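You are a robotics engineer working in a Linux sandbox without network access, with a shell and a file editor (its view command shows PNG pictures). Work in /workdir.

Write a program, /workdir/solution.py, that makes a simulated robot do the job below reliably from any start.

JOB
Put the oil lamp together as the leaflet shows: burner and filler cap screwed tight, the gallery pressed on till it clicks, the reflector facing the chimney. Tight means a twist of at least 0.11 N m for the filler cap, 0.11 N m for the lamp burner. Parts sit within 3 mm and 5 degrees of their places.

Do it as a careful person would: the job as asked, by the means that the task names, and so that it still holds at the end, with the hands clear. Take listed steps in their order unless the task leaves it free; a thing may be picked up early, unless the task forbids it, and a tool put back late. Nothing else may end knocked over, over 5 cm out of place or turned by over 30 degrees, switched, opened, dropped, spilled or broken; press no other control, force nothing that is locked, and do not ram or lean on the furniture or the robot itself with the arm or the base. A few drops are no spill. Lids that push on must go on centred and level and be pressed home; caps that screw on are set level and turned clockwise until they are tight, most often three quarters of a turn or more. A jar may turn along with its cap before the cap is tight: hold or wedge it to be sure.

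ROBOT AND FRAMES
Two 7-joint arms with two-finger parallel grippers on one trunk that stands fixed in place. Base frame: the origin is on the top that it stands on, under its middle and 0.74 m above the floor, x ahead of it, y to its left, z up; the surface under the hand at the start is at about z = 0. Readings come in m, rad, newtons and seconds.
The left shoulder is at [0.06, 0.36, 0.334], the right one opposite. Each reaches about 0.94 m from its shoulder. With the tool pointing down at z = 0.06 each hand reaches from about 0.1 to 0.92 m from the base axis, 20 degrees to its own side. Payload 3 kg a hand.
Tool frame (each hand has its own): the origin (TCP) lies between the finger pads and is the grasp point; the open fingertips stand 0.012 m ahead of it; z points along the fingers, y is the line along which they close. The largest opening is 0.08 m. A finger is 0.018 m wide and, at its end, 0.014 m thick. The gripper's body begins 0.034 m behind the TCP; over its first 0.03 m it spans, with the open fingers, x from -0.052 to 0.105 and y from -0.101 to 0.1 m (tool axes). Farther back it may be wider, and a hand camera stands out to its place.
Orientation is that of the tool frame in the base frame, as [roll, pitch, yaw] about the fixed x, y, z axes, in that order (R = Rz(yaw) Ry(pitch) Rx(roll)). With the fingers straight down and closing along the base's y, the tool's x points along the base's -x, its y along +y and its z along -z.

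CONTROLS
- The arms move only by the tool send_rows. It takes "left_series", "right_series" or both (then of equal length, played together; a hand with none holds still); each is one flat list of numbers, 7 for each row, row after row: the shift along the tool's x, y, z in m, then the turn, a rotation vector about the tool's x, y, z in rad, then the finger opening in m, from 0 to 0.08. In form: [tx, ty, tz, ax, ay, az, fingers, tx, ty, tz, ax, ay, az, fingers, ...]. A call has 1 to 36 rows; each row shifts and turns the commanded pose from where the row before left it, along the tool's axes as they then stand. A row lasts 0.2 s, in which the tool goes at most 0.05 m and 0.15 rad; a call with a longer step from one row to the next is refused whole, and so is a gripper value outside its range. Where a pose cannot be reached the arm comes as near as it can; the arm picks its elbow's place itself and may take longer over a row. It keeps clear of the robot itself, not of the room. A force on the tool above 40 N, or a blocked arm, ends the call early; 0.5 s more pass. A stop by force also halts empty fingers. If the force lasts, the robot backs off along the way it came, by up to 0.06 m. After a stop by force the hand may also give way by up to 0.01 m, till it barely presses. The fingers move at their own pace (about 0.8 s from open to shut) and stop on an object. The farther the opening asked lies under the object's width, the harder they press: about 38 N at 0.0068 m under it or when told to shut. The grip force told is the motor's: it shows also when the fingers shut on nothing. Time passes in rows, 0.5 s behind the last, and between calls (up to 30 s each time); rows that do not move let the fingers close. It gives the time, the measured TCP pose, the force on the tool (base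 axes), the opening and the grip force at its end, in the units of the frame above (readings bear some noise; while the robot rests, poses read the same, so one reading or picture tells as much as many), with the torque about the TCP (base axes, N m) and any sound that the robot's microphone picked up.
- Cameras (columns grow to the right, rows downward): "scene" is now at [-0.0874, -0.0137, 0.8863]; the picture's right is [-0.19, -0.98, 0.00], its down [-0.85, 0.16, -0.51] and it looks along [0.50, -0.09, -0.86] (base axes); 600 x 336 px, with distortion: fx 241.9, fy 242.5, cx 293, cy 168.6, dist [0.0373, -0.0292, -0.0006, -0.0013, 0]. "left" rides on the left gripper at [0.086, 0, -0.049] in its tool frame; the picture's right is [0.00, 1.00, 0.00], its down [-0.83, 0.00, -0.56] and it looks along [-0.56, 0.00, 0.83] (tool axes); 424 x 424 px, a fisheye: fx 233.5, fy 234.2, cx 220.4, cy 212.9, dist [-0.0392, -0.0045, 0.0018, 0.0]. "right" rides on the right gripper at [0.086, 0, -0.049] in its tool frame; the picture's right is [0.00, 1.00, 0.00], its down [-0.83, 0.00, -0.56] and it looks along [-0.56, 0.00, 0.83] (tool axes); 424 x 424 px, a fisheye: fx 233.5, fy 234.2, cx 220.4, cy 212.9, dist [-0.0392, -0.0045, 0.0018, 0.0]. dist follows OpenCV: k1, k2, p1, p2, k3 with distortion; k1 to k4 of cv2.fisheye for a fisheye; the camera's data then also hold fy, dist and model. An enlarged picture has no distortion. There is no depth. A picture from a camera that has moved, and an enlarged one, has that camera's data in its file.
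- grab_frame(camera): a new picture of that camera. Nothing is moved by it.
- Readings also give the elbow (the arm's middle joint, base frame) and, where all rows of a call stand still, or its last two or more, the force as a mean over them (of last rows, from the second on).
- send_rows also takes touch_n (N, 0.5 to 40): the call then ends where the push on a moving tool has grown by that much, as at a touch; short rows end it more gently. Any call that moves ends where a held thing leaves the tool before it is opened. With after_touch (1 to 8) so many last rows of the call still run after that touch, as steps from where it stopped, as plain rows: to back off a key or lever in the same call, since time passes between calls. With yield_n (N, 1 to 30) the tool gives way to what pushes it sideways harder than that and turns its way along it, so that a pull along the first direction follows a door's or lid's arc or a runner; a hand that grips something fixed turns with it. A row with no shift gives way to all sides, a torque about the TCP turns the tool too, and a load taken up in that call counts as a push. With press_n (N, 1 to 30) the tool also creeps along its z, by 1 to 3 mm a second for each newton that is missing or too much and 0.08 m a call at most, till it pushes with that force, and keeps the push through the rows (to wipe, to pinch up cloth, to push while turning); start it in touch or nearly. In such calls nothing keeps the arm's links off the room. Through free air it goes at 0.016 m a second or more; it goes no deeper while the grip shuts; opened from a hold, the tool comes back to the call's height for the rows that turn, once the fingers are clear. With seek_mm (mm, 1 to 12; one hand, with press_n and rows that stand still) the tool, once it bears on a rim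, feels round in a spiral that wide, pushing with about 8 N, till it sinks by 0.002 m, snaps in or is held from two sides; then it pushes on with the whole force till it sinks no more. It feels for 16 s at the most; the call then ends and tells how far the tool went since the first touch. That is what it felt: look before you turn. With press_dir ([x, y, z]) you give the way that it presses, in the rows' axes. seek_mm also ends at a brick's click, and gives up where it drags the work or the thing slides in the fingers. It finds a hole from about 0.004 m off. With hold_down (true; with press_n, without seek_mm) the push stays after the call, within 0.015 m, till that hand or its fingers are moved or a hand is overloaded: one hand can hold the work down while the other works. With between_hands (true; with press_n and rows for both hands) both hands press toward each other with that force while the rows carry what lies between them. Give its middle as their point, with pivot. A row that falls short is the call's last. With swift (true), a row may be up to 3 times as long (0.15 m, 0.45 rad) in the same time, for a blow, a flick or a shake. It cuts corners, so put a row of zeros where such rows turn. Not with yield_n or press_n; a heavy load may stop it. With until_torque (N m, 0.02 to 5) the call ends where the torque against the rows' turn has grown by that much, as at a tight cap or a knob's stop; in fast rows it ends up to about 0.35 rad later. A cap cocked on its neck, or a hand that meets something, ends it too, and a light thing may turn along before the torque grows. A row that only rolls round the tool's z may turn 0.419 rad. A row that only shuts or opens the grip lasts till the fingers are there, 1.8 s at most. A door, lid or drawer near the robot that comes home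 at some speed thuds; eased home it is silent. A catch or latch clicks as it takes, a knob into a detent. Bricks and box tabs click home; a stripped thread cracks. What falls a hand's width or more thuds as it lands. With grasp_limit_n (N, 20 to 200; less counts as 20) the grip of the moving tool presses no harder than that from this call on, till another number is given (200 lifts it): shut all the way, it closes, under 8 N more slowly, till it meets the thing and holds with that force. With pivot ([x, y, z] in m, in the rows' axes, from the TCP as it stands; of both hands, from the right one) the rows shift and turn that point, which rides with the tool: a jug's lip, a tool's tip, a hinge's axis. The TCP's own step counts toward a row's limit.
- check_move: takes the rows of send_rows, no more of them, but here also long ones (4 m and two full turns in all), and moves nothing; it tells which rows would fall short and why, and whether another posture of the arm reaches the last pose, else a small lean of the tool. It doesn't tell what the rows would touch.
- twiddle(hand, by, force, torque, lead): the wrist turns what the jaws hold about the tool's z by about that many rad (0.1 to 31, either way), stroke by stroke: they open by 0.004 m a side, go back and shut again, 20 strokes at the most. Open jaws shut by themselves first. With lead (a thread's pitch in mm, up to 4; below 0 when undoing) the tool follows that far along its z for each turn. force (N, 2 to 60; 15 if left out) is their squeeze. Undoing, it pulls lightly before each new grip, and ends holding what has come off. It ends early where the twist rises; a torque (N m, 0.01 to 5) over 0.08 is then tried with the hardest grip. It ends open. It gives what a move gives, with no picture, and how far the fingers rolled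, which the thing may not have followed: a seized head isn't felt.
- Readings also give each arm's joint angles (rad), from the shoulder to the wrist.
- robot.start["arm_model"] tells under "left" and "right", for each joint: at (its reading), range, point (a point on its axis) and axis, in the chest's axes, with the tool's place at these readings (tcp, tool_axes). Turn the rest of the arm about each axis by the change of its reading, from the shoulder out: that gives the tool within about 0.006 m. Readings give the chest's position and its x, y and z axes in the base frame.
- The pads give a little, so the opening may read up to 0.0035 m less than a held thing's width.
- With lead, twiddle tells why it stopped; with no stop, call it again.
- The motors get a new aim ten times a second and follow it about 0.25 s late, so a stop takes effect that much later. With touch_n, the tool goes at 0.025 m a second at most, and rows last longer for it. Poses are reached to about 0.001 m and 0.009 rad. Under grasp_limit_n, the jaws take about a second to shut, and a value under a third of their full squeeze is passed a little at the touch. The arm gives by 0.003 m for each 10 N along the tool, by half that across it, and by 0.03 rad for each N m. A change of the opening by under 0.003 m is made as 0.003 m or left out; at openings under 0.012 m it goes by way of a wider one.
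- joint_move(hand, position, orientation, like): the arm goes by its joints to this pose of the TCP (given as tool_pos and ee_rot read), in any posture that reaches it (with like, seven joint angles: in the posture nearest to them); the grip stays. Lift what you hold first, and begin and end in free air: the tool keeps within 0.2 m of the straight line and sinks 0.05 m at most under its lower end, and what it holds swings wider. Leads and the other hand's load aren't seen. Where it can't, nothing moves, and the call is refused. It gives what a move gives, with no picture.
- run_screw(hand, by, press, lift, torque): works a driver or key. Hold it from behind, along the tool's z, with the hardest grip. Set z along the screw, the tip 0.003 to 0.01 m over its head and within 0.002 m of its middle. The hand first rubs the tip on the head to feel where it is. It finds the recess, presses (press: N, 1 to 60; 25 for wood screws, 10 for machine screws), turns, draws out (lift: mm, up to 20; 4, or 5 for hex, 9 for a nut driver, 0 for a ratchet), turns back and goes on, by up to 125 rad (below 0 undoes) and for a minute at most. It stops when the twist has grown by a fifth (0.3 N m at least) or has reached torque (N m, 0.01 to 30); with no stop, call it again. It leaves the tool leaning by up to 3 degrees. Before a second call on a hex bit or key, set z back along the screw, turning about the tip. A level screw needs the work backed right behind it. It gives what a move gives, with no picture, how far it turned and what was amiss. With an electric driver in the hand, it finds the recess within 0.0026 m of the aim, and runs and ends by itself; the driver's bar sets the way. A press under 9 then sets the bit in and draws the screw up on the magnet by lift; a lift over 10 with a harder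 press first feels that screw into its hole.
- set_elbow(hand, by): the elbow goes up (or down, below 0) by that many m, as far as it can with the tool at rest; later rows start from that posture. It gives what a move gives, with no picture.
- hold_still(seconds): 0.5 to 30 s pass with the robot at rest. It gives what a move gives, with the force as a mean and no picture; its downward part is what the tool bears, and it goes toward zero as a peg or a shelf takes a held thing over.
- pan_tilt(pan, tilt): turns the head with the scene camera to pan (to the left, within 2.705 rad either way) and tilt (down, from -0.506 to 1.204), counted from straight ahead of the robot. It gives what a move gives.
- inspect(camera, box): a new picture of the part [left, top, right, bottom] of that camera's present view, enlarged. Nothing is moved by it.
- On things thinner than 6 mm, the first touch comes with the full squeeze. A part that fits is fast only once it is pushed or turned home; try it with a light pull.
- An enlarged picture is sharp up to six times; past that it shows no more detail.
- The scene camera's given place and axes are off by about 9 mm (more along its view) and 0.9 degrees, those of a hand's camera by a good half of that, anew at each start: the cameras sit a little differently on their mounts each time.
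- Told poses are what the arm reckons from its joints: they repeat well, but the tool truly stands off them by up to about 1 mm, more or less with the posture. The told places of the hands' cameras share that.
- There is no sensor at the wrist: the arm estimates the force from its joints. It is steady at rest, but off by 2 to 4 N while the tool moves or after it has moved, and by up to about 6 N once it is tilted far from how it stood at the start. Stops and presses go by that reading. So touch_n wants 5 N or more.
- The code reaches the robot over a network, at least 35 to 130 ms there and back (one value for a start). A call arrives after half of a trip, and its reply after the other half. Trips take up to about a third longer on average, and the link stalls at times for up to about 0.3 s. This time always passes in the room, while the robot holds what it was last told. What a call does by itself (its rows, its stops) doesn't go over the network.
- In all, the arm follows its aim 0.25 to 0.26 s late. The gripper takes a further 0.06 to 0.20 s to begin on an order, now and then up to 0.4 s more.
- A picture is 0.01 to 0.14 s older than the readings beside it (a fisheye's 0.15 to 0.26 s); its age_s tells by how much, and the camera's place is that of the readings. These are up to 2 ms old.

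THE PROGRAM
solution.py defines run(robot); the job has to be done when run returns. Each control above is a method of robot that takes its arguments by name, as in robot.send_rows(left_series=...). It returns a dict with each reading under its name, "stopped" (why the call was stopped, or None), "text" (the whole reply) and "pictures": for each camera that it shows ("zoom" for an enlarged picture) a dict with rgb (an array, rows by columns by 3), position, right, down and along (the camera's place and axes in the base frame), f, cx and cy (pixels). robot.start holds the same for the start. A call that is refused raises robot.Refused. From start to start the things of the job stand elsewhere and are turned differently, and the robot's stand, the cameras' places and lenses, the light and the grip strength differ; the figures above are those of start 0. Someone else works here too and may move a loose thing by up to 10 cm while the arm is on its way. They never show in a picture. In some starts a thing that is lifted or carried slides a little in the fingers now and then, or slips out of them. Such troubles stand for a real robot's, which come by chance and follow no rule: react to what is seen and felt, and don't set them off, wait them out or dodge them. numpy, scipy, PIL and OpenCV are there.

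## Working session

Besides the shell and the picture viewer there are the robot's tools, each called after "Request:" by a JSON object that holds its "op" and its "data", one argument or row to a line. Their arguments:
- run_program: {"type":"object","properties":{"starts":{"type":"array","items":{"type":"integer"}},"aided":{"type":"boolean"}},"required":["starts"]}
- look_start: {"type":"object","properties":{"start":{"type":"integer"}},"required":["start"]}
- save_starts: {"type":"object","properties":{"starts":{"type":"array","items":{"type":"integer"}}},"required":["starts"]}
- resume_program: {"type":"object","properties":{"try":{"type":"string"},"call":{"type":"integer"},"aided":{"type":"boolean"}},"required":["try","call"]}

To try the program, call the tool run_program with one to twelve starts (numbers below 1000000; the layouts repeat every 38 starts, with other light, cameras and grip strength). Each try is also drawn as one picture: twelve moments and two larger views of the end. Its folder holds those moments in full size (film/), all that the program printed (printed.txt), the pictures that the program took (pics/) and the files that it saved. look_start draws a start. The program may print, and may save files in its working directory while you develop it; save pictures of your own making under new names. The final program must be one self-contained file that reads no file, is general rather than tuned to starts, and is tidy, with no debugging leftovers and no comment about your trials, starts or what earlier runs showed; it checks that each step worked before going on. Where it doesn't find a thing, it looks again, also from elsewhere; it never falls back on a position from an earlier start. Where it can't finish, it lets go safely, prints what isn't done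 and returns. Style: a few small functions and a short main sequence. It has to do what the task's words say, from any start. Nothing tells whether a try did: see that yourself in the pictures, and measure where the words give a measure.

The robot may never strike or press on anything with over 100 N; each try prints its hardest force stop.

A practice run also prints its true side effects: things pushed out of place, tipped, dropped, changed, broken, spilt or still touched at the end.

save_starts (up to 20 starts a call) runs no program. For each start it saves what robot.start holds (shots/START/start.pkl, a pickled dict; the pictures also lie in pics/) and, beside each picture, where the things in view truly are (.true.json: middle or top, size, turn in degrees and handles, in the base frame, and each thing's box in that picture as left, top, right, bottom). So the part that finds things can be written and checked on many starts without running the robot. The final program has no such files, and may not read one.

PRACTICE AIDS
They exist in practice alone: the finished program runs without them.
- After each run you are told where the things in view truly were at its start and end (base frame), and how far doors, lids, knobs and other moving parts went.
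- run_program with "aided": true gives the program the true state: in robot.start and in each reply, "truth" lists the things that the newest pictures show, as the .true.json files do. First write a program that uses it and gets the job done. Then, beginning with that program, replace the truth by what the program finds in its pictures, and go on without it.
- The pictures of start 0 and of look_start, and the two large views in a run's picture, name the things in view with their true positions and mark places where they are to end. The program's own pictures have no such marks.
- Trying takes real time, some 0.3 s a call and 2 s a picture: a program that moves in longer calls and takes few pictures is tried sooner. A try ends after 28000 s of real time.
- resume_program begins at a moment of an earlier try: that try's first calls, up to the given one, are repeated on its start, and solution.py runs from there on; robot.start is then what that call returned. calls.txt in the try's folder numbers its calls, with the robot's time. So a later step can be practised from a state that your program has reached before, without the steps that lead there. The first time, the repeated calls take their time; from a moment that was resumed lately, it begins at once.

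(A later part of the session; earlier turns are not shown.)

Request:
{"op": "run_program", "data": {
  "starts": [227,228,229,230,231,232,233,234,235,236,237,238],
  "aided": true
}}

```text
start 227: the program ran to its end; ended at 978 s after 567 calls; force stops 0; side effects: none; picture: runs/035_start227/film.png
truly, at the start (base frame, m): oil lamp font middle [0.265, 0.033, 0.056], turned 58.0 degrees; filler sieve middle [0.269, 0.297, 0.009], turned -52.0 degrees; round wick middle [0.316, 0.347, 0.045], turned -82.0 degrees; flame spreader middle [0.406, 0.241, 0.014], turned -155.0 degrees; glass chimney middle [0.263, -0.274, 0.075], turned 36.0 degrees; lamp reflector middle [0.404, -0.254, 0.097], turned -86.0 degrees; filler cap middle [0.434, 0.164, 0.013], turned 153.0 degrees; lamp burner middle [0.157, 0.195, 0.022], turned 2.0 degrees; chimney gallery middle [0.169, -0.144, 0.013], turned 18.0 degrees; lamp leaflet middle [0.644, 0.072, 0.133], turned -83.0 degrees; lamp parts rack middle [0.326, 0.277, 0.008], turned -82.0 degrees; slotted block middle [0.408, -0.254, 0.018], turned -86.0 degrees
truly, at the end (base frame, m): oil lamp font middle [0.266, 0.033, 0.056], turned 57.0 degrees; filler sieve middle [0.309, 0.086, 0.076], turned -3.0 degrees; round wick middle [0.277, 0.037, 0.071], turned 87.0 degrees; flame spreader middle [0.277, 0.037, 0.112], turned -97.0 degrees; glass chimney middle [0.277, 0.037, 0.169], turned 115.0 degrees; lamp reflector middle [0.208, 0.083, 0.111], turned 60.0 degrees; filler cap middle [0.308, 0.086, 0.079], turned -132.0 degrees; lamp burner middle [0.277, 0.038, 0.085], turned -84.0 degrees; chimney gallery middle [0.277, 0.038, 0.102], turned 14.0 degrees
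filler sieve: it is not as it was seen
real 4085 cpu 358 calls 567

start 228: the program ran to its end; ended at 883 s after 552 calls; force stops 0; side effects: none; picture: runs/035_start228/film.png
truly, at the start (base frame, m): oil lamp font middle [0.204, -0.143, 0.056], turned -4.0 degrees; filler sieve middle [0.33, 0.34, 0.011], turned -90.0 degrees; round wick middle [0.462, 0.148, 0.045], turned -91.0 degrees; flame spreader middle [0.298, 0.013, 0.014], turned -99.0 degrees; glass chimney middle [0.333, -0.447, 0.075], turned 83.0 degrees; lamp reflector middle [0.311, -0.307, 0.097], turned -85.0 degrees; filler cap middle [0.41, -0.093, 0.013], turned -134.0 degrees; lamp burner middle [0.35, 0.045, 0.022], turned -83.0 degrees; chimney gallery middle [0.435, -0.236, 0.013], turned 94.0 degrees; lamp leaflet middle [0.673, -0.159, 0.133], turned -92.0 degrees; lamp parts rack middle [0.461, 0.078, 0.008], turned -91.0 degrees; slotted block middle [0.314, -0.306, 0.018], turned -85.0 degrees
truly, at the end (base frame, m): oil lamp font middle [0.204, -0.143, 0.056], turned -3.0 degrees; filler sieve middle [0.271, -0.154, 0.076], turned -23.0 degrees; round wick middle [0.213, -0.15, 0.071], turned -130.0 degrees; flame spreader middle [0.214, -0.15, 0.112], turned -103.0 degrees; glass chimney middle [0.214, -0.15, 0.169], turned 164.0 degrees; lamp reflector middle [0.219, -0.069, 0.11], turned -1.0 degrees; filler cap middle [0.271, -0.154, 0.079], turned -48.0 degrees; lamp burner middle [0.213, -0.151, 0.085], turned -40.0 degrees; chimney gallery middle [0.213, -0.151, 0.102], turned 94.0 degrees
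real 3871 cpu 297 calls 552

start 229: the program ran to its end; ended at 876 s after 526 calls; force stops 0; side effects: none; picture: runs/035_start229/film.png
truly, at the start (base frame, m): oil lamp font middle [0.296, 0.017, 0.056], turned 103.0 degrees; filler sieve middle [0.278, 0.353, 0.011], turned 66.0 degrees; round wick middle [0.516, 0.267, 0.045], turned -97.0 degrees; flame spreader middle [0.192, 0.331, 0.014], turned -174.0 degrees; glass chimney middle [0.124, -0.193, 0.075], turned 21.0 degrees; lamp reflector middle [0.309, -0.286, 0.097], turned -91.0 degrees; filler cap middle [0.297, 0.207, 0.013], turned -26.0 degrees; lamp burner middle [0.324, 0.444, 0.022], turned 154.0 degrees; chimney gallery middle [0.486, -0.014, 0.013], turned -110.0 degrees; lamp parts rack middle [0.507, 0.198, 0.008], turned -97.0 degrees; lamp leaflet middle [0.673, 0.065, 0.133], turned -92.0 degrees; slotted block middle [0.312, -0.286, 0.018], turned -91.0 degrees
truly, at the end (base frame, m): oil lamp font middle [0.297, 0.017, 0.056], turned 103.0 degrees; round wick middle [0.301, 0.028, 0.071], turned -123.0 degrees; flame spreader middle [0.302, 0.028, 0.112], turned -72.0 degrees; glass chimney middle [0.302, 0.028, 0.169], turned 56.0 degrees; lamp reflector middle [0.22, 0.01, 0.111], turned 102.0 degrees; filler cap middle [0.289, 0.085, 0.079], turned 169.0 degrees; lamp burner middle [0.301, 0.028, 0.085], turned 80.0 degrees; chimney gallery middle [0.301, 0.028, 0.102], turned -151.0 degrees
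real 3749 cpu 295 calls 526

start 230: the program ran to its end; ended at 883 s after 528 calls; force stops 0; side effects: none; picture: runs/035_start230/film.png
truly, at the start (base frame, m): oil lamp font middle [0.355, -0.108, 0.056], turned -160.0 degrees; filler sieve middle [0.118, 0.233, 0.011], turned 61.0 degrees; round wick middle [0.39, 0.223, 0.045], turned -99.0 degrees; flame spreader middle [0.289, 0.234, 0.014], turned 97.0 degrees; glass chimney middle [0.299, -0.356, 0.075], turned -107.0 degrees; lamp reflector middle [0.425, -0.286, 0.097], turned -99.0 degrees; filler cap middle [0.602, 0.159, 0.013], turned 115.0 degrees; lamp burner middle [0.479, 0.114, 0.022], turned -92.0 degrees; chimney gallery middle [0.164, -0.018, 0.013], turned 63.0 degrees; slotted block middle [0.428, -0.287, 0.018], turned -99.0 degrees; lamp parts rack middle [0.38, 0.154, 0.008], turned -99.0 degrees; lamp leaflet middle [0.665, -0.099, 0.133], turned -87.0 degrees
truly, at the end (base frame, m): oil lamp font middle [0.354, -0.108, 0.056], turned -161.0 degrees; round wick middle [0.343, -0.105, 0.071], turned -102.0 degrees; flame spreader middle [0.343, -0.105, 0.112], turned 71.0 degrees; glass chimney middle [0.343, -0.104, 0.169], turned 18.0 degrees; lamp reflector middle [0.37, -0.184, 0.111], turned -161.0 degrees; filler cap middle [0.288, -0.124, 0.079], turned 179.0 degrees; lamp burner middle [0.343, -0.105, 0.085], turned -83.0 degrees; chimney gallery middle [0.343, -0.105, 0.102], turned 117.0 degrees
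real 3905 cpu 289 calls 528

start 231: the program ran to its end; ended at 927 s after 528 calls; force stops 0; side effects: none; picture: runs/035_start231/film.png
truly, at the start (base frame, m): oil lamp font middle [0.3, 0.0, 0.056], turned -129.0 degrees; filler sieve middle [0.145, 0.255, 0.011], turned 114.0 degrees; round wick middle [0.27, 0.352, 0.045], turned -86.0 degrees; flame spreader middle [0.105, 0.186, 0.014], turned -35.0 degrees; glass chimney middle [0.194, -0.265, 0.075], turned 44.0 degrees; lamp reflector middle [0.36, -0.233, 0.097], turned -113.0 degrees; filler cap middle [0.451, 0.286, 0.013], turned 166.0 degrees; lamp burner middle [0.043, 0.128, 0.022], turned 130.0 degrees; chimney gallery middle [0.424, -0.383, 0.013], turned 138.0 degrees; lamp leaflet middle [0.569, -0.074, 0.133], turned -93.0 degrees; lamp parts rack middle [0.275, 0.282, 0.008], turned -86.0 degrees; slotted block middle [0.363, -0.234, 0.018], turned -113.0 degrees
truly, at the end (base frame, m): oil lamp font middle [0.298, 0.001, 0.056], turned -129.0 degrees; round wick middle [0.286, -0.003, 0.071], turned -64.0 degrees; flame spreader middle [0.287, -0.003, 0.112], turned -56.0 degrees; glass chimney middle [0.287, -0.003, 0.169], turned 20.0 degrees; lamp reflector middle [0.351, -0.055, 0.111], turned -132.0 degrees; filler cap middle [0.25, -0.047, 0.079], turned 112.0 degrees; lamp burner middle [0.287, -0.002, 0.085], turned 86.0 degrees; chimney gallery middle [0.287, -0.002, 0.102], turned 145.0 degrees
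filler sieve: the fingers missed it
real 3888 cpu 281 calls 528

start 232: the program ran to its end; ended at 868 s after 496 calls; force stops 0; side effects: none; picture: runs/035_start232/film.png
truly, at the start (base frame, m): oil lamp font middle [0.327, -0.04, 0.056], turned -90.0 degrees; filler sieve middle [0.251, 0.078, 0.011], turned 94.0 degrees; round wick middle [0.459, 0.317, 0.045], turned -93.0 degrees; flame spreader middle [0.402, 0.078, 0.014], turned 50.0 degrees; glass chimney middle [0.175, -0.224, 0.075], turned 52.0 degrees; lamp reflector middle [0.378, -0.278, 0.097], turned -61.0 degrees; filler cap middle [0.475, -0.05, 0.013], turned 121.0 degrees; lamp burner middle [0.286, 0.15, 0.022], turned 125.0 degrees; chimney gallery middle [0.176, -0.016, 0.013], turned 174.0 degrees; lamp leaflet middle [0.675, -0.138, 0.133], turned -87.0 degrees; lamp parts rack middle [0.456, 0.247, 0.008], turned -93.0 degrees; slotted block middle [0.381, -0.277, 0.018], turned -61.0 degrees
truly, at the end (base frame, m): oil lamp font middle [0.327, -0.041, 0.056], turned -90.0 degrees; filler sieve middle [0.32, -0.108, 0.076], turned 87.0 degrees; round wick middle [0.32, -0.051, 0.071], turned -142.0 degrees; flame spreader middle [0.32, -0.051, 0.112], turned 72.0 degrees; glass chimney middle [0.32, -0.051, 0.169], turned 97.0 degrees; lamp reflector middle [0.403, -0.052, 0.111], turned -88.0 degrees; filler cap middle [0.32, -0.109, 0.079], turned 149.0 degrees; lamp burner middle [0.32, -0.051, 0.085], turned 41.0 degrees; chimney gallery middle [0.32, -0.051, 0.102], turned 62.0 degrees
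real 3591 cpu 285 calls 496

start 233: the program ran to its end; ended at 871 s after 514 calls; force stops 0; side effects: none; picture: runs/035_start233/film.png
truly, at the start (base frame, m): oil lamp font middle [0.283, -0.012, 0.056], turned -65.0 degrees; filler sieve middle [0.487, 0.097, 0.011], turned -16.0 degrees; round wick middle [0.427, 0.375, 0.045], turned -87.0 degrees; flame spreader middle [0.242, 0.308, 0.014], turned -104.0 degrees; glass chimney middle [0.322, -0.276, 0.075], turned -90.0 degrees; lamp reflector middle [0.471, -0.248, 0.097], turned -94.0 degrees; filler cap middle [0.371, 0.168, 0.013], turned -28.0 degrees; lamp burner middle [0.22, 0.224, 0.022], turned -31.0 degrees; chimney gallery middle [0.086, -0.157, 0.013], turned -136.0 degrees; slotted block middle [0.475, -0.248, 0.018], turned -94.0 degrees; lamp leaflet middle [0.662, 0.109, 0.133], turned -81.0 degrees; lamp parts rack middle [0.43, 0.305, 0.008], turned -87.0 degrees
truly, at the end (base frame, m): oil lamp font middle [0.284, -0.014, 0.056], turned -65.0 degrees; filler sieve middle [0.306, -0.078, 0.076], turned -97.0 degrees; round wick middle [0.282, -0.025, 0.071], turned -146.0 degrees; flame spreader middle [0.281, -0.025, 0.112], turned -34.0 degrees; glass chimney middle [0.281, -0.026, 0.169], turned 3.0 degrees; lamp reflector middle [0.357, 0.009, 0.111], turned -63.0 degrees; filler cap middle [0.306, -0.078, 0.079], turned -48.0 degrees; lamp burner middle [0.281, -0.025, 0.085], turned -89.0 degrees; chimney gallery middle [0.281, -0.025, 0.102], turned 76.0 degrees
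real 3672 cpu 287 calls 514

start 234: the program ran to its end; ended at 913 s after 532 calls; force stops 0; side effects: none; picture: runs/035_start234/film.png
truly, at the start (base frame, m): oil lamp font middle [0.289, -0.029, 0.056], turned -90.0 degrees; filler sieve middle [0.481, 0.233, 0.011], turned 126.0 degrees; round wick middle [0.321, 0.327, 0.045], turned -89.0 degrees; flame spreader middle [0.168, 0.217, 0.014], turned -143.0 degrees; glass chimney middle [0.298, -0.459, 0.075], turned 34.0 degrees; lamp reflector middle [0.37, -0.286, 0.097], turned -93.0 degrees; filler cap middle [0.131, -0.094, 0.013], turned 115.0 degrees; lamp burner middle [0.23, 0.195, 0.022], turned 108.0 degrees; chimney gallery middle [0.222, -0.277, 0.013], turned 157.0 degrees; lamp leaflet middle [0.561, -0.158, 0.133], turned -83.0 degrees; slotted block middle [0.373, -0.286, 0.018], turned -93.0 degrees; lamp parts rack middle [0.323, 0.257, 0.008], turned -89.0 degrees
truly, at the end (base frame, m): oil lamp font middle [0.289, -0.03, 0.056], turned -90.0 degrees; filler sieve middle [0.282, -0.097, 0.076], turned 71.0 degrees; round wick middle [0.282, -0.039, 0.071], turned 81.0 degrees; flame spreader middle [0.282, -0.039, 0.112], turned 120.0 degrees; glass chimney middle [0.282, -0.039, 0.169], turned 124.0 degrees; lamp reflector middle [0.365, -0.041, 0.111], turned -90.0 degrees; filler cap middle [0.282, -0.097, 0.079], turned 39.0 degrees; lamp burner middle [0.282, -0.039, 0.085], turned 55.0 degrees; chimney gallery middle [0.282, -0.039, 0.102], turned 89.0 degrees
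  ! LOST 331 583.0 0.0 [195.04 192.97 208.42]
flame spreader: it has slipped from the fingers
real 3681 cpu 294 calls 532

start 235: the program ran to its end; ended at 936 s after 554 calls; force stops 0; side effects: none; picture: runs/035_start235/film.png
truly, at the start (base frame, m): oil lamp font middle [0.348, -0.101, 0.056], turned -144.0 degrees; filler sieve middle [0.179, 0.011, 0.011], turned -109.0 degrees; round wick middle [0.374, 0.22, 0.045], turned -90.0 degrees; flame spreader middle [0.238, 0.239, 0.014], turned 103.0 degrees; glass chimney middle [0.245, -0.428, 0.075], turned 94.0 degrees; lamp reflector middle [0.359, -0.389, 0.097], turned -58.0 degrees; filler cap middle [0.464, 0.161, 0.013], turned 142.0 degrees; lamp burner middle [0.252, 0.313, 0.022], turned 111.0 degrees; chimney gallery middle [0.159, -0.15, 0.013], turned -111.0 degrees; lamp leaflet middle [0.635, -0.134, 0.133], turned -92.0 degrees; slotted block middle [0.362, -0.387, 0.018], turned -58.0 degrees; lamp parts rack middle [0.374, 0.15, 0.008], turned -90.0 degrees
truly, at the end (base frame, m): oil lamp font middle [0.348, -0.101, 0.056], turned -145.0 degrees; round wick middle [0.336, -0.102, 0.071], turned -107.0 degrees; flame spreader middle [0.336, -0.102, 0.112], turned 70.0 degrees; glass chimney middle [0.337, -0.101, 0.169], turned 179.0 degrees; lamp reflector middle [0.385, -0.169, 0.111], turned -145.0 degrees; filler cap middle [0.289, -0.135, 0.079], turned 103.0 degrees; lamp burner middle [0.336, -0.101, 0.085], turned -162.0 degrees; chimney gallery middle [0.336, -0.101, 0.102], turned 180.0 degrees
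real 4088 cpu 312 calls 554

start 236: the program ran to its end; ended at 831 s after 519 calls; force stops 0; side effects: none; picture: runs/035_start236/film.png
truly, at the start (base frame, m): oil lamp font middle [0.287, 0.102, 0.056], turned 14.0 degrees; filler sieve middle [0.414, 0.263, 0.011], turned 88.0 degrees; round wick middle [0.35, 0.39, 0.045], turned -94.0 degrees; flame spreader middle [0.425, 0.143, 0.014], turned -78.0 degrees; glass chimney middle [0.042, -0.138, 0.075], turned 99.0 degrees; lamp reflector middle [0.374, -0.22, 0.097], turned -66.0 degrees; filler cap middle [0.292, 0.496, 0.013], turned 123.0 degrees; lamp burner middle [0.261, 0.332, 0.022], turned 43.0 degrees; chimney gallery middle [0.257, -0.103, 0.013], turned -61.0 degrees; lamp leaflet middle [0.663, 0.052, 0.133], turned -81.0 degrees; lamp parts rack middle [0.345, 0.32, 0.008], turned -94.0 degrees; slotted block middle [0.377, -0.218, 0.018], turned -66.0 degrees
truly, at the end (base frame, m): oil lamp font middle [0.287, 0.102, 0.056], turned 14.0 degrees; filler sieve middle [0.354, 0.112, 0.076], turned 109.0 degrees; round wick middle [0.298, 0.098, 0.071], turned -165.0 degrees; flame spreader middle [0.298, 0.098, 0.112], turned -146.0 degrees; glass chimney middle [0.298, 0.097, 0.169], turned 128.0 degrees; lamp reflector middle [0.279, 0.178, 0.111], turned 15.0 degrees; filler cap middle [0.354, 0.112, 0.079], turned 71.0 degrees; lamp burner middle [0.298, 0.098, 0.085], turned -169.0 degrees; chimney gallery middle [0.298, 0.098, 0.102], turned -122.0 degrees
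real 3478 cpu 278 calls 519

start 237: the program ran to its end; ended at 850 s after 512 calls; force stops 0; side effects: none; picture: runs/035_start237/film.png
truly, at the start (base frame, m): oil lamp font middle [0.351, -0.09, 0.056], turned -86.0 degrees; filler sieve middle [0.23, 0.059, 0.011], turned 159.0 degrees; round wick middle [0.462, 0.228, 0.045], turned -107.0 degrees; flame spreader middle [0.141, 0.058, 0.014], turned 64.0 degrees; glass chimney middle [0.239, -0.325, 0.075], turned 118.0 degrees; lamp reflector middle [0.434, -0.37, 0.097], turned -108.0 degrees; filler cap middle [0.497, -0.176, 0.013], turned 29.0 degrees; lamp burner middle [0.282, 0.166, 0.022], turned 150.0 degrees; chimney gallery middle [0.18, -0.097, 0.013], turned -99.0 degrees; slotted block middle [0.437, -0.371, 0.018], turned -108.0 degrees; lamp leaflet middle [0.652, -0.04, 0.133], turned -85.0 degrees; lamp parts rack middle [0.441, 0.161, 0.008], turned -107.0 degrees
truly, at the end (base frame, m): oil lamp font middle [0.351, -0.09, 0.056], turned -86.0 degrees; filler sieve middle [0.348, -0.158, 0.076], turned 149.0 degrees; round wick middle [0.344, -0.1, 0.071], turned -136.0 degrees; flame spreader middle [0.345, -0.101, 0.112], turned -105.0 degrees; glass chimney middle [0.345, -0.1, 0.169], turned 92.0 degrees; lamp reflector middle [0.427, -0.094, 0.111], turned -84.0 degrees; filler cap middle [0.349, -0.158, 0.079], turned -103.0 degrees; lamp burner middle [0.345, -0.1, 0.085], turned 94.0 degrees; chimney gallery middle [0.345, -0.1, 0.102], turned -178.0 degrees
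real 3463 cpu 257 calls 512

start 238: the program ran to its end; ended at 1036 s after 607 calls; force stops 0; side effects: none; picture: runs/035_start238/film.png
truly, at the start (base frame, m): oil lamp font middle [0.36, -0.055, 0.056], turned 175.0 degrees; filler sieve middle [0.063, 0.198, 0.011], turned 54.0 degrees; round wick middle [0.347, 0.258, 0.045], turned -99.0 degrees; flame spreader middle [0.2, -0.015, 0.014], turned 173.0 degrees; glass chimney middle [0.204, -0.097, 0.075], turned -89.0 degrees; lamp reflector middle [0.38, -0.249, 0.097], turned -85.0 degrees; filler cap middle [0.094, 0.063, 0.013], turned 120.0 degrees; lamp burner middle [0.396, 0.36, 0.022], turned -158.0 degrees; chimney gallery middle [0.203, -0.208, 0.013], turned 119.0 degrees; lamp leaflet middle [0.618, -0.086, 0.133], turned -93.0 degrees; slotted block middle [0.383, -0.248, 0.018], turned -85.0 degrees
truly, at the end (base frame, m): oil lamp font middle [0.356, -0.053, 0.056], turned 178.0 degrees; round wick middle [0.348, -0.045, 0.071], turned -120.0 degrees; flame spreader middle [0.347, -0.045, 0.112], turned 45.0 degrees; glass chimney middle [0.346, -0.046, 0.169], turned -77.0 degrees; lamp reflector middle [0.345, -0.129, 0.111], turned 178.0 degrees; filler cap middle [0.289, -0.043, 0.079], turned -155.0 degrees; lamp burner middle [0.347, -0.045, 0.085], turned 163.0 degrees; chimney gallery middle [0.347, -0.045, 0.102], turned -167.0 degrees
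filler sieve: it is not as it was seen
real 4206 cpu 367 calls 607
```

```bash
cd /workdir; for d in runs/035_*; do echo "== $d $(tail -1 $d/out.txt)"; grep -m1 "fitted" $d/out.txt | cut -c1-130; echo "  snap: $(grep -c 'snapped' $d/out.txt) twist: $(grep -c 'twiddle.*twist' $d/out.txt) seeks: $(grep -c '  seek' $d/out.txt) aims: $(grep -c '  aim' $d/out.txt)"; sed -n '/^reflector/,$p' $d/out.txt | grep -E "^reflector|foot|  in |seek|down|fitted|grip" | cut -c1-140; done
```

```text
== runs/035_start227 The lamp is put together.
  fitted [-0.1  -0.06  0.38  3.33 -5.99  0.  ] 0.67 T[308.0, 87.0, 76.0, 65.0]
  snap: 1 twist: 2 seeks: 4 aims: 14
reflector right cost 0.65 tilt 1.05 1.05 22 4 [ 0.  0. 60.] [ 0.02 -0.16 -0.26  2.7   1.    1.28 -2.57] 918.3
  grip 3.8
  foot [-0.16  0.19 -0.01] [ 0.07 -0.05 -0.02] 0.89
  in 555 [-0.25  0.15  2.  ] [0.1 2.5 2.9] False
  down [-0.31 -0.15  2.5 ]
  fitted [ -0.     0.03   1.21   6.56 -19.65  -5.2 ] 0.67 T[208.0, 83.0, 111.0, 18.0]
== runs/035_start228 The lamp is put together.
  fitted [-0.13 -0.07 -0.26 10.55 -9.23 -0.  ] 0.85 T[270.0, -156.0, 76.0, 65.0]
  snap: 1 twist: 2 seeks: 2 aims: 13
reflector right cost 1.1 tilt 1.05 1.05 22 4 [ 0.  0. 60.] [-0.34 -0.35 -0.18  2.89  0.76  1.4  -2.64] 826.0
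  grip 4.1
  foot [-0.09 -0.02 -0.02] [-0.54  0.01  0.12] 0.87
  in 540 [0.15 0.06 2.  ] [ 0.2 -0.9 -0.1] False
  down [-0.53 -0.19  2.2 ]
  fitted [ -0.     0.08   0.65  19.37 -14.1   21.54] 0.77 T[219.0, -69.0, 110.0, 18.0]
== runs/035_start229 The lamp is put together.
  fitted [-0.03 -0.3  -1.54 10.63  0.78 -0.  ] 0.87 T[288.0, 85.0, 76.0, 65.0]
  snap: 1 twist: 2 seeks: 2 aims: 13
reflector right cost 1.34 tilt 0.9 0.9 22 4 [ 0.  0. 60.] [ 1.31 -0.3  -0.49  2.72 -0.67  1.52 -3.49] 814.1
  grip 4.1
  foot [0.06 0.95 0.  ] [ 0.01 -0.02  0.  ] 0.87
  in 514 [0.21 0.63 2.  ] [-2.3 -0.4 -2.5] False
  down [-0.68  0.27  2.6 ]
  fitted [ 0.    0.07 -2.75  9.91 29.26 -4.43] 0.75 T[220.0, 10.0, 111.0, 18.0]
== runs/035_start230 The lamp is put together.
  fitted [ 0.18 -0.16 -2.3   6.6   4.64 -0.  ] 0.99 T[289.0, -124.0, 76.0, 65.0]
  snap: 1 twist: 2 seeks: 3 aims: 12
reflector right cost 2.46 tilt 0.9 0.9 22 4 [ 0.  0. 60.] [-0.86  0.33  1.5   2.36 -0.84  1.64 -3.45] 823.8
  grip 3.9
  foot [-0.13  1.18  0.03] [0.03 0.05 0.01] 0.92
  in 516 [-0.41  0.44  2.  ] [-0.6  0.1 -1.1] False
  down [-1.32 -0.84  0.59]
  fitted [  0.01   0.02  -0.69  12.77  32.68 -15.04] 0.76 T[370.0, -184.0, 111.0, 18.0]
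== runs/035_start231 The lamp is put together.
  fitted [ 0.37 -0.14 -2.45  5.04 14.56 -0.  ] 0.99 T[251.0, -49.0, 76.0, 65.0]
  snap: 1 twist: 2 seeks: 5 aims: 12
reflector right cost 0.56 tilt 1.05 1.05 22 4 [ 0.  0. 60.] [ 0.46  0.19  0.27  2.24 -0.42  1.73 -3.37] 868.1
  grip 3.8
  foot [0.16 1.18 0.03] [-2.18 -0.02 -0.49] 0.86
  in 516 [0.2 0.4 2. ] [-2.7  0.4 -0.2] False
  down [ 0.3  -1.73  2.11]
  fitted [  0.01   0.06  -0.45  10.65  29.09 -27.85] 0.74 T[351.0, -55.0, 111.0, 18.0]
== runs/035_start232 The lamp is put together.
  fitted [ 0.15  0.39 -0.05 -6.95  7.4  -0.  ] 0.89 T[321.0, -108.0, 76.0, 65.0]
  snap: 1 twist: 2 seeks: 1 aims: 8
reflector right cost 0.5 tilt 1.05 1.05 22 4 [ 0.  0. 60.] [-0.83 -0.01  0.59  2.51  0.69  1.52 -2.71] 782.6
  grip 4.0
  foot [-1.18  0.08  0.02] [ 1.39 -0.04 -0.31] 0.89
  in 483 [-0.13 -0.33  2.  ] [0.5 0.8 0.2] False
  down [0.58 1.29 1.84]
  fitted [ -0.    -0.02   0.76  14.54 -24.26 -21.4 ] 0.73 T[403.0, -52.0, 111.0, 18.0]
== runs/035_start233 The lamp is put together.
  fitted [ 0.02 -0.02 -0.75 -1.19 -7.15 -0.  ] 0.89 T[306.0, -75.0, 76.0, 65.0]
  snap: 1 twist: 2 seeks: 3 aims: 11
reflector right cost 0.64 tilt 0.9 0.9 22 4 [ 0.  0. 60.] [-0.32 -0.16  0.2   2.64  1.13  1.09 -2.42] 818.0
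  grip 3.9
  foot [ 0.04  0.09 -0.  ] [-0.04 -0.01  0.01] 0.87
  in 502 [-0.51  0.09  2.  ] [-0.2  0.1  2. ] False
  down [0.16 0.31 1.35]
  fitted [ 0.    0.04 -1.79 13.42 12.46  6.43] 0.71 T[357.0, 9.0, 111.0, 18.0]
== runs/035_start234 The lamp is put together.
  fitted [ 0.05  0.15 -0.81 -4.82 -1.75  0.  ] 0.9 T[282.0, -97.0, 76.0, 65.0]
  snap: 1 twist: 2 seeks: 2 aims: 15
reflector right cost 1.22 tilt 0.9 0.9 22 4 [ 0.  0. 60.] [-0.09 -0.43 -0.21  2.9   0.9   1.12 -2.43] 845.6
  grip 4.1
  foot [0.11 0.05 0.  ] [-0.11 -0.    0.02] 0.86
  in 520 [-0.79 -0.03  2.  ] [-0.5 -0.4 -0.5] False
  down [-0.53  0.32  2.42]
  fitted [ -0.     0.02  -1.47  14.56 -19.37  -2.89] 0.7 T[365.0, -41.0, 111.0, 18.0]
== runs/035_start235 The lamp is put together.
  fitted [ 0.06  0.1  -0.67 -2.54  5.45  0.  ] 0.83 T[290.0, -135.0, 76.0, 65.0]
  snap: 1 twist: 2 seeks: 1 aims: 16
reflector right cost 0.29 tilt 0.75 0.75 22 4 [ 0.  0. 60.] [-0.2  -0.17 -0.21  2.56  0.37  1.41 -2.74] 873.1
  grip 4.0
  foot [ 0.02  0.08 -0.01] [ 0.05 -0.01 -0.01] 0.87
  in 542 [0.09 0.58 2.  ] [0.4 1.  0. ] False
  down [-0.14  1.    2.1 ]
  fitted [ -0.     0.    -1.83  10.61 -22.14   9.37] 0.76 T[385.0, -169.0, 111.0, 18.0]
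== runs/035_start236 The lamp is put together.
  fitted [ 0.02 -0.12  0.22  5.51 -2.73  0.  ] 0.88 T[354.0, 112.0, 76.0, 65.0]
  snap: 0 twist: 2 seeks: 3 aims: 17
reflector right cost 0.51 tilt 1.05 1.05 22 4 [ 0.  0. 60.] [ 0.38 -0.11 -0.5   2.63  0.83  1.38 -2.61] 774.8
  grip 4.0
  foot [-0.04 -0.05 -0.02] [ 0.5  -0.03 -0.11] 0.92
  in 507 [-0.01 -0.07  2.  ] [-0.2  0.1  2.5] False
  down [-0.42 -0.01  1.74]
  fitted [ -0.    -0.    -2.67  19.69 -19.72   8.46] 0.75 T[279.0, 178.0, 111.0, 18.0]
== runs/035_start237 The lamp is put together.
  fitted [ 0.03 -0.07 -0.62  0.66  0.65 -0.  ] 0.91 T[348.0, -157.0, 76.0, 65.0]
  snap: 1 twist: 2 seeks: 2 aims: 9
reflector right cost 0.79 tilt 0.9 0.9 22 4 [ 0.  0. 60.] [-0.25 -0.29 -0.21  2.78  1.01  1.06 -2.41] 799.9
  grip 4.1
  foot [ 0.06  0.04 -0.01] [ 1.13 -0.16 -0.23] 0.81
  in 500 [-0.15 -0.54  2.  ] [0.7 0.1 0.7] False
  down [0.01 1.41 2.1 ]
  fitted [-0.    0.04 -1.26 15.   -5.5  17.35] 0.65 T[427.0, -94.0, 111.0, 18.0]
== runs/035_start238 The lamp is put together.
  fitted [ 0.04  0.19 -0.25 -9.98  2.83  0.  ] 0.92 T[293.0, -43.0, 76.0, 65.0]
  snap: 1 twist: 2 seeks: 2 aims: 15
reflector right cost 0.96 tilt 0.9 0.9 22 4 [ 0.  0. 60.] [-0.19 -0.36  0.02  2.85  0.98  1.18 -2.49] 967.0
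  grip 3.9
  foot [0.05 0.04 0.01] [ 0.02  0.02 -0.  ] 0.89
  in 594 [-0.26  0.11  2.  ] [-1.7 -0.7 -3.1] False
  down [1.37 1.1  1.61]
  fitted [-0.   -0.02 -5.43  7.88 11.17 22.75] 0.74 T[345.0, -129.0, 111.0, 18.0]
```

```bash
cd /workdir; sed -n '/^gallery/,/^chimney/p' runs/035_start236/out.txt | cut -c1-190; grep -h "snapped at" runs/035_*/out.txt; grep -h "twist" runs/035_start236/out.txt | cut -c1-200; cat runs/035_start236/printed.txt | tail -5; ls runs/035_start236; grep -h -E "REFUSED|impossible|route|  ! " runs/035_*/out.txt | grep -v "snap\|twist" | cut -c1-150 | head -60
```

```text
gallery left cost 0.55 tilt 0.0 0.0 22 58 [ 0.  0. 60.] [ 1.17  0.35  0.    2.38 -0.    0.4   0.26] 651.8
  loose [ 256.63 -103.92    0.26    0.      0.      0.  ] [ 2.66 -1.24] 0.67 T[257.0, -103.0, 13.0, 0.0]
  grip 56.9
  held 0 ([-1.0, -0.0, -0.0, 3.8], 0.6) ([-1.1, -0.0, 0.0, 2.6], 0.6) ([-1.0, -0.0, -0.0, 5.6], 0.6)
  wide ([-0.7, -0.9, -3.9], 0.7) ([-0.8, -0.9, -7.7], 0.7) 321
  near [ 0.64 -0.25  0.08  1.34] [ 0.05  0.03  0.1  -0.19] 0.8 767
  held 0 ([0.0, 0.1, -0.1, 3.9], 0.61) ([0.0, 0.1, -0.1, 4.0], 0.61) ([0.1, 0.1, -0.1, 6.2], 0.61)
  @ 413
  aim [ 0.87 -0.02 -0.21]
  aim [-0.38  0.17 -0.1 ]
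  in 420 [-0.05 -0.1  18.  ] [0.1 1.8 0.2] True
  seek 421 [-0.8  -1.08  1.09] [0.8 1.4 4.3] it sank and bears ag
  ! 428 704.9 snap None [ 0.83 -0.03  0.01  2.87  0.    0.3  -1.15] [298.5  97.8 103.2] [-5.1  8.6 30. ]
  press -0.3084183915733547 [-5.1  8.6 30. ] snap
  wide ([-0.8, -0.4, -0.9], 0.8) ([-0.8, -0.4, -1.2], 0.8) 330
  near [ 0.27  0.05 -0.22  3.72] [ 0.15  0.08 -0.17 -2.35] 0.79 365
  held 0 ([-0.4, -0.0, 0.3, 2.2], 0.65) ([0.0, -0.0, 0.8, -4.8], 0.65) ([-0.4, -0.0, 1.1, -15.3], 0.68)
  down [-0.1  -1.17 -0.35]
  @ 434
  wide ([0.0, -0.0, -3.3], 0.75) ([-0.0, -0.0, -4.7], 0.75) 319
  near [ 0.28 -0.03  0.04  1.57] [ 0.06 -0.1  -0.12  0.12] 0.79 651
  fitted [-0.18 -0.1   0.92  1.88 -3.28 -0.  ] 0.64 T[298.0, 98.0, 102.0, 89.0]
  @ 437
chimney left cost 0.34 tilt 0.3 0.3 22 42 [ 0.  0. 60.] [ 1.38  0.13  0.17  2.24  0.25  0.97 -2.42] 717.1
  snapped at 17 [-2.9  1.7 16. ]
  snapped at 20 [-1.3  5.4 18.5]
  snapped at 24 [-3.6 -6.  22.2]
  snapped at 17 [-3.2  4.  14.6]
  snapped at 24 [-4.7 -7.7 22.8]
  snapped at 24 [-5.5  5.6 22.8]
  snapped at 20 [-0.8  4.9 19.6]
  snapped at 24 [-5.2  7.4 21.4]
  snapped at 24 [-6.6  6.9 22.7]
  snapped at 24 [-4.2  7.4 22.2]
  snapped at 24 [-1.3  5.4 22.1]
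  ! 191 326.8 None the twist at the wrist rose to the torque asked for [ 0.48  0.09  0.21  2.77 -0.06  0.29  1.13] [354.3 111.6  89.8] [0.3 1.7 0. ]
  twiddle 191 326.8 the twist at the wrist rose to the torque asked for
  ! 342 588.2 None the twist at the wrist rose to the torque asked for [ 0.28  0.45  0.77  2.31 -0.57  0.58 -2.1 ] [298.6  98.8 103. ] [-0.6  0.6  2.3]
  twiddle 342 588.2 the twist at the wrist rose to the torque asked for
real 3478 cpu 278 calls 519
calls.txt
check.pkl
film
film.png
log.pkl
out.txt
pics
printed.txt
solution.py
    route 226 [0, np.int32(84), np.int32(1)] 8.9 [50. 32.]
  REFUSED left [-0.01 -0.02  0.44  2.48 -0.66  0.68 -1.88] [512.32 194.04 206.74]
  REFUSED left [-0.07 -0.09  0.48  2.58 -1.29  0.18 -1.48] [500.03 123.99 229.82]
    route 115 [0, np.int32(5), np.int32(106), np.int32(1)] 4.5 [23. 32.]
  REFUSED left [-1.2  -0.25  0.    0.95  0.    2.6  -0.2 ] [147.07 583.95 789.14]
  REFUSED right [ 0.88 -0.5  -0.03  2.44 -0.25  2.05 -1.08] [ 243.26 -237.2   390.95]
  impossible right 0.91 [-0.11  0.27 -0.96] [ 0.  0. 60.] [ 1.14  0.51  0.31  2.21  0.04  0.19 -0.6 ]
  impossible right 0.99 [-0.15  0.26 -0.96] [ 0.  0. 60.] [ 1.1   0.51  0.36  2.2   0.09  0.22 -0.78]
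  impossible right 1.08 [-0.08  0.29 -0.96] [ 0.  0. 60.] [ 1.23  0.49  0.24  2.23  0.04  0.16 -0.45]
  impossible right 1.29 [-0.18  0.23 -0.96] [ 0.  0. 60.] [ 1.04  0.53  0.41  2.18  0.09  0.27 -0.93]
  impossible right 1.39 [-0.04  0.29 -0.96] [ 0.  0. 60.] [ 1.3   0.49  0.17  2.23 -0.    0.14 -0.26]
  impossible right 1.53 [-0.21  0.21 -0.96] [ 0.  0. 60.] [ 1.    0.54  0.44  2.16  0.09  0.32 -1.07]
  impossible right 1.58 [ 0.    0.3  -0.96] [ 0.  0. 60.] [ 1.41  0.48  0.07  2.24  0.    0.13 -0.11]
  impossible right 1.58 [-0.23  0.18 -0.96] [ 0.  0. 60.] [ 1.01  0.54  0.44  2.14  0.13  0.37 -1.23]
  impossible right 1.58 [ 0.04  0.29 -0.96] [ 0.  0. 60.] [ 1.51  0.48 -0.03  2.24  0.    0.12  0.05]
  impossible right 1.92 [-0.26  0.15 -0.96] [ 0.  0. 60.] [ 0.99  0.55  0.45  2.11  0.14  0.43 -1.37]
  impossible right 2.3 [-0.69  0.19 -0.7 ] [ 0.  0. 60.] [0.66 0.73 0.69 2.   0.58 0.69 1.02]
  impossible left 4.65 [-0.26  0.15 -0.96] [ 0.  0. 60.] [ 1.44  0.21 -0.65  2.86 -2.67 -0.45 -0.2 ]
  impossible right 1.67 [-0.79  0.21 -0.58] [ 0.  0. 60.] [0.58 0.81 0.75 1.97 0.64 0.76 0.93]
  impossible right 2.45 [-0.66  0.27 -0.7 ] [ 0.  0. 60.] [0.52 0.79 0.84 2.08 0.51 0.52 1.13]
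  impossible left 4.7 [-0.23  0.18 -0.96] [ 0.  0. 60.] [ 1.59  0.23 -0.75  2.85 -2.66 -0.47 -0.29]
  impossible right 1.7 [-0.75  0.31 -0.58] [ 0.  0. 60.] [0.4  0.91 0.93 2.07 0.51 0.55 1.06]
  impossible left 4.74 [ 0.    0.3  -0.96] [ 0.  0. 60.] [ 0.64  0.25  0.81  2.84  2.66 -0.48  0.35]
    route 99 [0, np.int32(108), np.int32(8), np.int32(1)] 6.6 [37. 14.]
  REFUSED left [-0.16 -0.11  0.82  3.03 -2.74 -0.2  -0.79] [144.12 256.07  86.43]
  REFUSED left [-0.16 -0.11  0.82  3.03 -2.74 -0.2  -0.79] [144.12 256.07  86.43]
  REFUSED left [-0.01 -0.28  0.71  3.01 -2.39  0.05 -0.97] [240.9  201.18 104.06]
  REFUSED left [-0.01 -0.28  0.71  3.01 -2.39  0.05 -0.97] [240.9  201.18 104.06]
  impossible left 4.74 [-0.04  0.29 -0.96] [ 0.  0. 60.] [ 0.56  0.22  0.67  2.85  2.69 -0.46  0.23]
  impossible left 4.78 [-0.08  0.29 -0.96] [ 0.  0. 60.] [ 0.37  0.25  0.81  2.85  2.66 -0.47  0.35]
  impossible left 4.88 [-0.11  0.27 -0.96] [ 0.  0. 60.] [ 0.25  0.27  0.89  2.84  2.66 -0.48  0.44]
  impossible right 2.28 [-0.72  0.   -0.7 ] [ 0.  0. 60.] [0.88 0.78 0.43 1.72 0.52 1.05 0.89]
    route 68 [0, np.int32(96), np.int32(1)] 6.5 [50.  3.]
    route 86 [0, np.int32(21), np.int32(1)] 6.6 [-2. 36.]
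    route 290 [0, np.int32(3), np.int32(48), np.int32(6), np.int32(1)] 6.5 [23. 32.]
    route 173 [0, np.int32(4), np.int32(24), np.int32(1)] 7.0 [ 8. 50.]
    route 314 [0, np.int32(105), np.int32(1)] 8.9 [50.  6.]
  ! 331 583.0 thud stopped (right hand): the held thing left the tool; the commanded pose [ 0.88  0.17  0.44  2.29  0.28  0.48 -0.96] [194.3 192.9 207
  ! LOST 331 583.0 0.0 [195.04 192.97 208.42]
    route 67 [0, np.int32(71), np.int32(3), np.int32(1)] 4.3 [50. 42.]
  REFUSED left [-0.05 -0.38 -0.01  1.86 -0.01  1.75 -0.29] [463.35 388.23 564.07]
  ! MOVED 58 filler sieve [0.063, 0.198, 0.011] [0.049, 0.111, 0.011] 54.0 52.0
    route 244 [0, np.int32(3), np.int32(56), np.int32(7), np.int32(1)] 8.8 [32. 26.]
    route 195 [0, np.int32(3), np.int32(84), np.int32(1)] 7.5 [26. 50.]
  ! MOVED 376 oil lamp font [0.36, -0.055, 0.056] [0.356, -0.052, 0.056] 175.0 178.0
    route 153 [0, np.int32(87), np.int32(1)] 5.7 [22. 25.]
    route 90 [0, np.int32(2), np.int32(1)] 5.9 [12. 50.]
```

View /workdir/runs/035_start236/film.png

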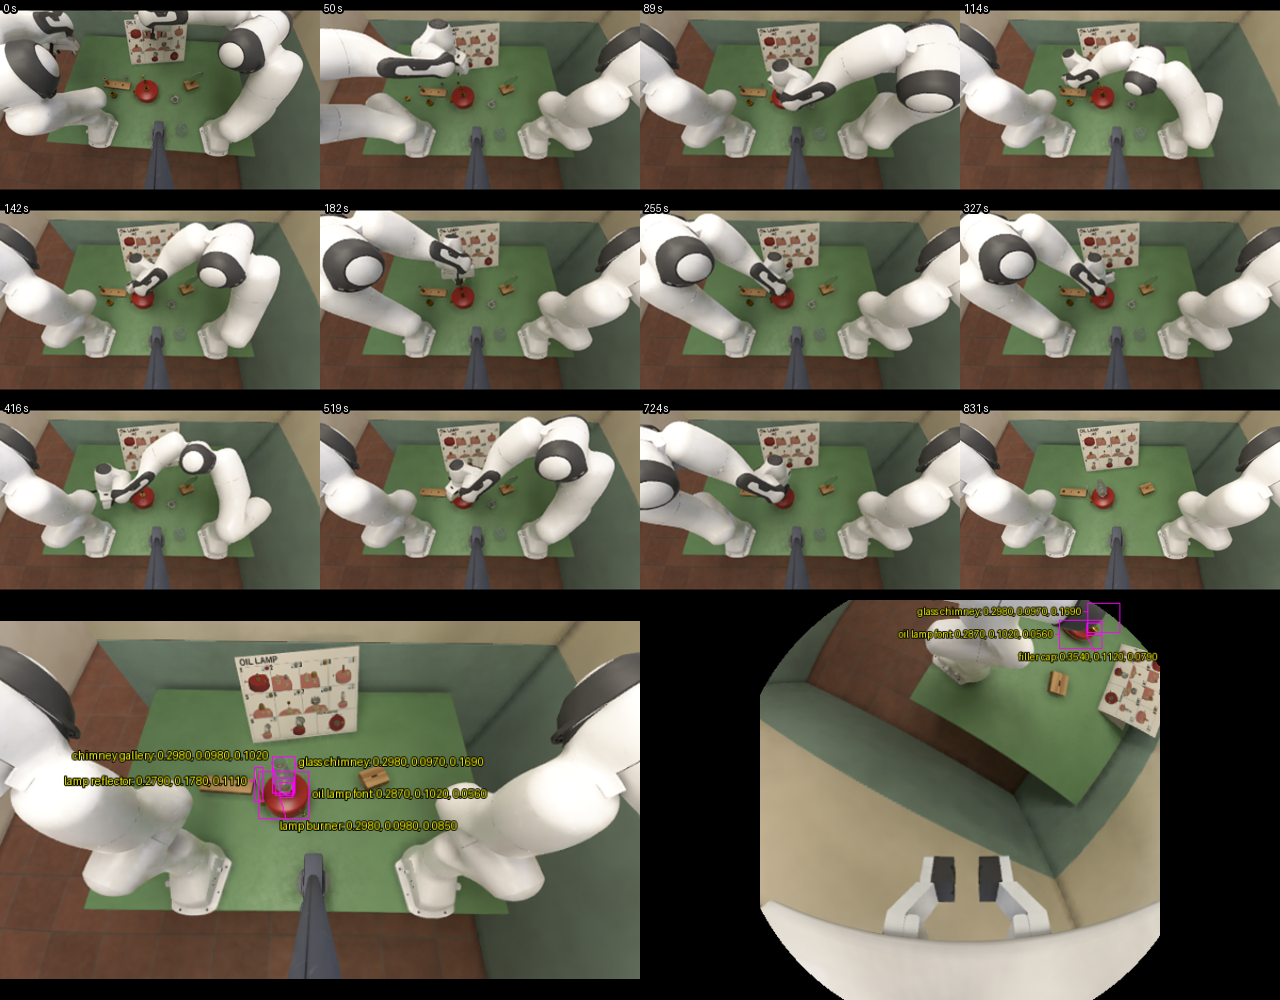

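```bash
cd /workdir; grep -H "snapped at" runs/*/out.txt | awk '{print $4}' | sort -n | uniq -c; for f in runs/*/out.txt; do if grep -q "^  press" $f && ! grep -q "snapped at" $f; then echo $f $(grep "^  press" $f | cut -c1-70); fi; done | tail -50; grep -h -B1 -A1 "snapped at" runs/035*/out.txt | cut -c1-150 | head -40
```

```text
      2 11
      2 14
      6 17
      6 20
     15 24
runs/017_start38/out.txt press [-0.5 -0.82 -0.57] [-3.7 11.9 27.6] snap
runs/017_start48/out.txt press [ 0.63 -1.02 -0.91] [-4.7 9.6 27.5] snap
runs/017_start60/out.txt press [-0.65 -0.66 -0.62] [-10.3 11.6 27.5] snap
runs/017_start74/out.txt press [-0.13 1.33 -0.47] [-3.9 -5.8 26.5] snap
runs/021_start114/out.txt press -1.7156116238965922 [-4.2 12.8 31.8] snap
runs/021_start117/out.txt press -0.3247841546357364 [-3.8 -9.5 30.2] snap
runs/021_start125/out.txt press -1.5332614022773043 [-1.3 9.3 28.6] snap
runs/021_start133/out.txt press -1.2116415199806312 [-5.4 4.4 31. ] snap
runs/021_start138/out.txt press -0.3609614778793997 [-6. 8.9 30.3] snap
runs/024_start152/out.txt press -1.590516525442851 [-1.2 11.1 29.8] snap
runs/024_start163/out.txt press -0.47653118165138153 [-4.4 8.2 28.9] snap
runs/024_start171/out.txt press -4.201818781173785 [-3.6 3.2 29.4] snap
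runs/024_start174/out.txt press -2.052421481699241 [-6.2 9.9 29. ] snap
runs/024_start178/out.txt press -1.3460583739197318 [ -2.4 -13.4 29.9] snap
runs/024_start189/out.txt press -1.4138174623758317 [-7. 10.2 29.2] snap
runs/027_start194/out.txt press -0.2820283365485352 [-4.2 6.5 28.9] snap
runs/032_start215/out.txt press -0.0006937519296741357 [-1.4 8.9 27.7] snap
runs/032_start220/out.txt press -1.4243558546785948 [-2.8 9.9 28.9] snap
runs/033_start224/out.txt press -0.8043708819401303 [ 0.5 5.8 28.5] snap
runs/035_start236/out.txt press -0.3084183915733547 [-5.1 8.6 30. ] snap
  ! 466 841.1 snap None [ 0.94  0.04  0.04  2.77  0.    0.33 -0.66] [276.7  39.  103.9] [-2.9  1.7 16. ]
  snapped at 17 [-2.9  1.7 16. ]
  press -0.034795462439490166 [-5.8  5.9 29.8] snap
--
  ! 450 738.6 snap None [ 1.11  0.35  0.17  2.28 -0.12  0.52 -0.91] [ 212.9 -150.8  103. ] [-1.3  5.4 18.5]
  snapped at 20 [-1.3  5.4 18.5]
  press -7.658262111245222 [-6.5  9.9 29.3] snap
--
  ! 430 728.2 snap None [ 0.98  0.19  0.04  2.55 -0.    0.4  -0.78] [301.7  28.6 102.4] [-3.6 -6.  22.2]
  snapped at 24 [-3.6 -6.  22.2]
  press -1.29449403642505 [-5.3 -8.3 29.8] snap
--
  ! 433 728.6 snap None [ 0.88  0.37  0.13  2.25 -0.08  0.52 -0.81] [ 342.3 -104.6  103.1] [-3.2  4.  14.6]
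  snapped at 17 [-3.2  4.  14.6]
  press -5.653420476359841 [-7.5  8.9 31.9] snap
--
  ! 432 767.8 snap None [ 0.95  0.11  0.05  2.66  0.01  0.37 -0.81] [287.4  -4.4 104.5] [-4.7 -7.7 22.8]
  snapped at 24 [-4.7 -7.7 22.8]
  press -0.32879543610420114 [ -6.  -10.6  30.7] snap
--
  ! 403 701.8 snap None [ 1.02  0.24 -0.01  2.46  0.02  0.43 -0.58] [319.  -49.8 103.5] [-5.5  5.6 22.8]
  snapped at 24 [-5.5  5.6 22.8]
  press -1.7756764932292413 [-6.9  8.1 31.4] snap
--
  ! 423 740.2 snap None [ 1.01  0.16  0.04  2.59 -0.01  0.39 -0.61] [281.3 -24.8 103.8] [-0.8  4.9 19.6]
  snapped at 20 [-0.8  4.9 19.6]
  press -1.050630396311945 [-3.3  8.6 30.6] snap
--
  ! 429 764.9 snap None [ 0.93  0.26  0.09  2.35  0.15  0.8  -2.77] [282.3 -39.4 106.3] [-5.2  7.4 21.4]
  snapped at 24 [-5.2  7.4 21.4]
  press -3.464042068459321 [-5.   5.3 23.4] snap
--
  ! 444 771.0 snap None [ 0.9   0.35  0.13  2.27 -0.08  0.51 -0.52] [ 336.3 -100.8  104.5] [-6.6  6.9 22.7]
  snapped at 24 [-6.6  6.9 22.7]
  press -1.2969874827656582 [-7.2  8.7 29.1] snap
--
  ! 426 724.9 snap None [ 0.89  0.36  0.12  2.26 -0.08  0.51 -0.43] [ 345.1 -100.7  102. ] [-4.2  7.4 22.2]
  snapped at 24 [-4.2  7.4 22.2]
  press -2.0261647656315205 [-5.5  8.7 29.2] snap
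--
```

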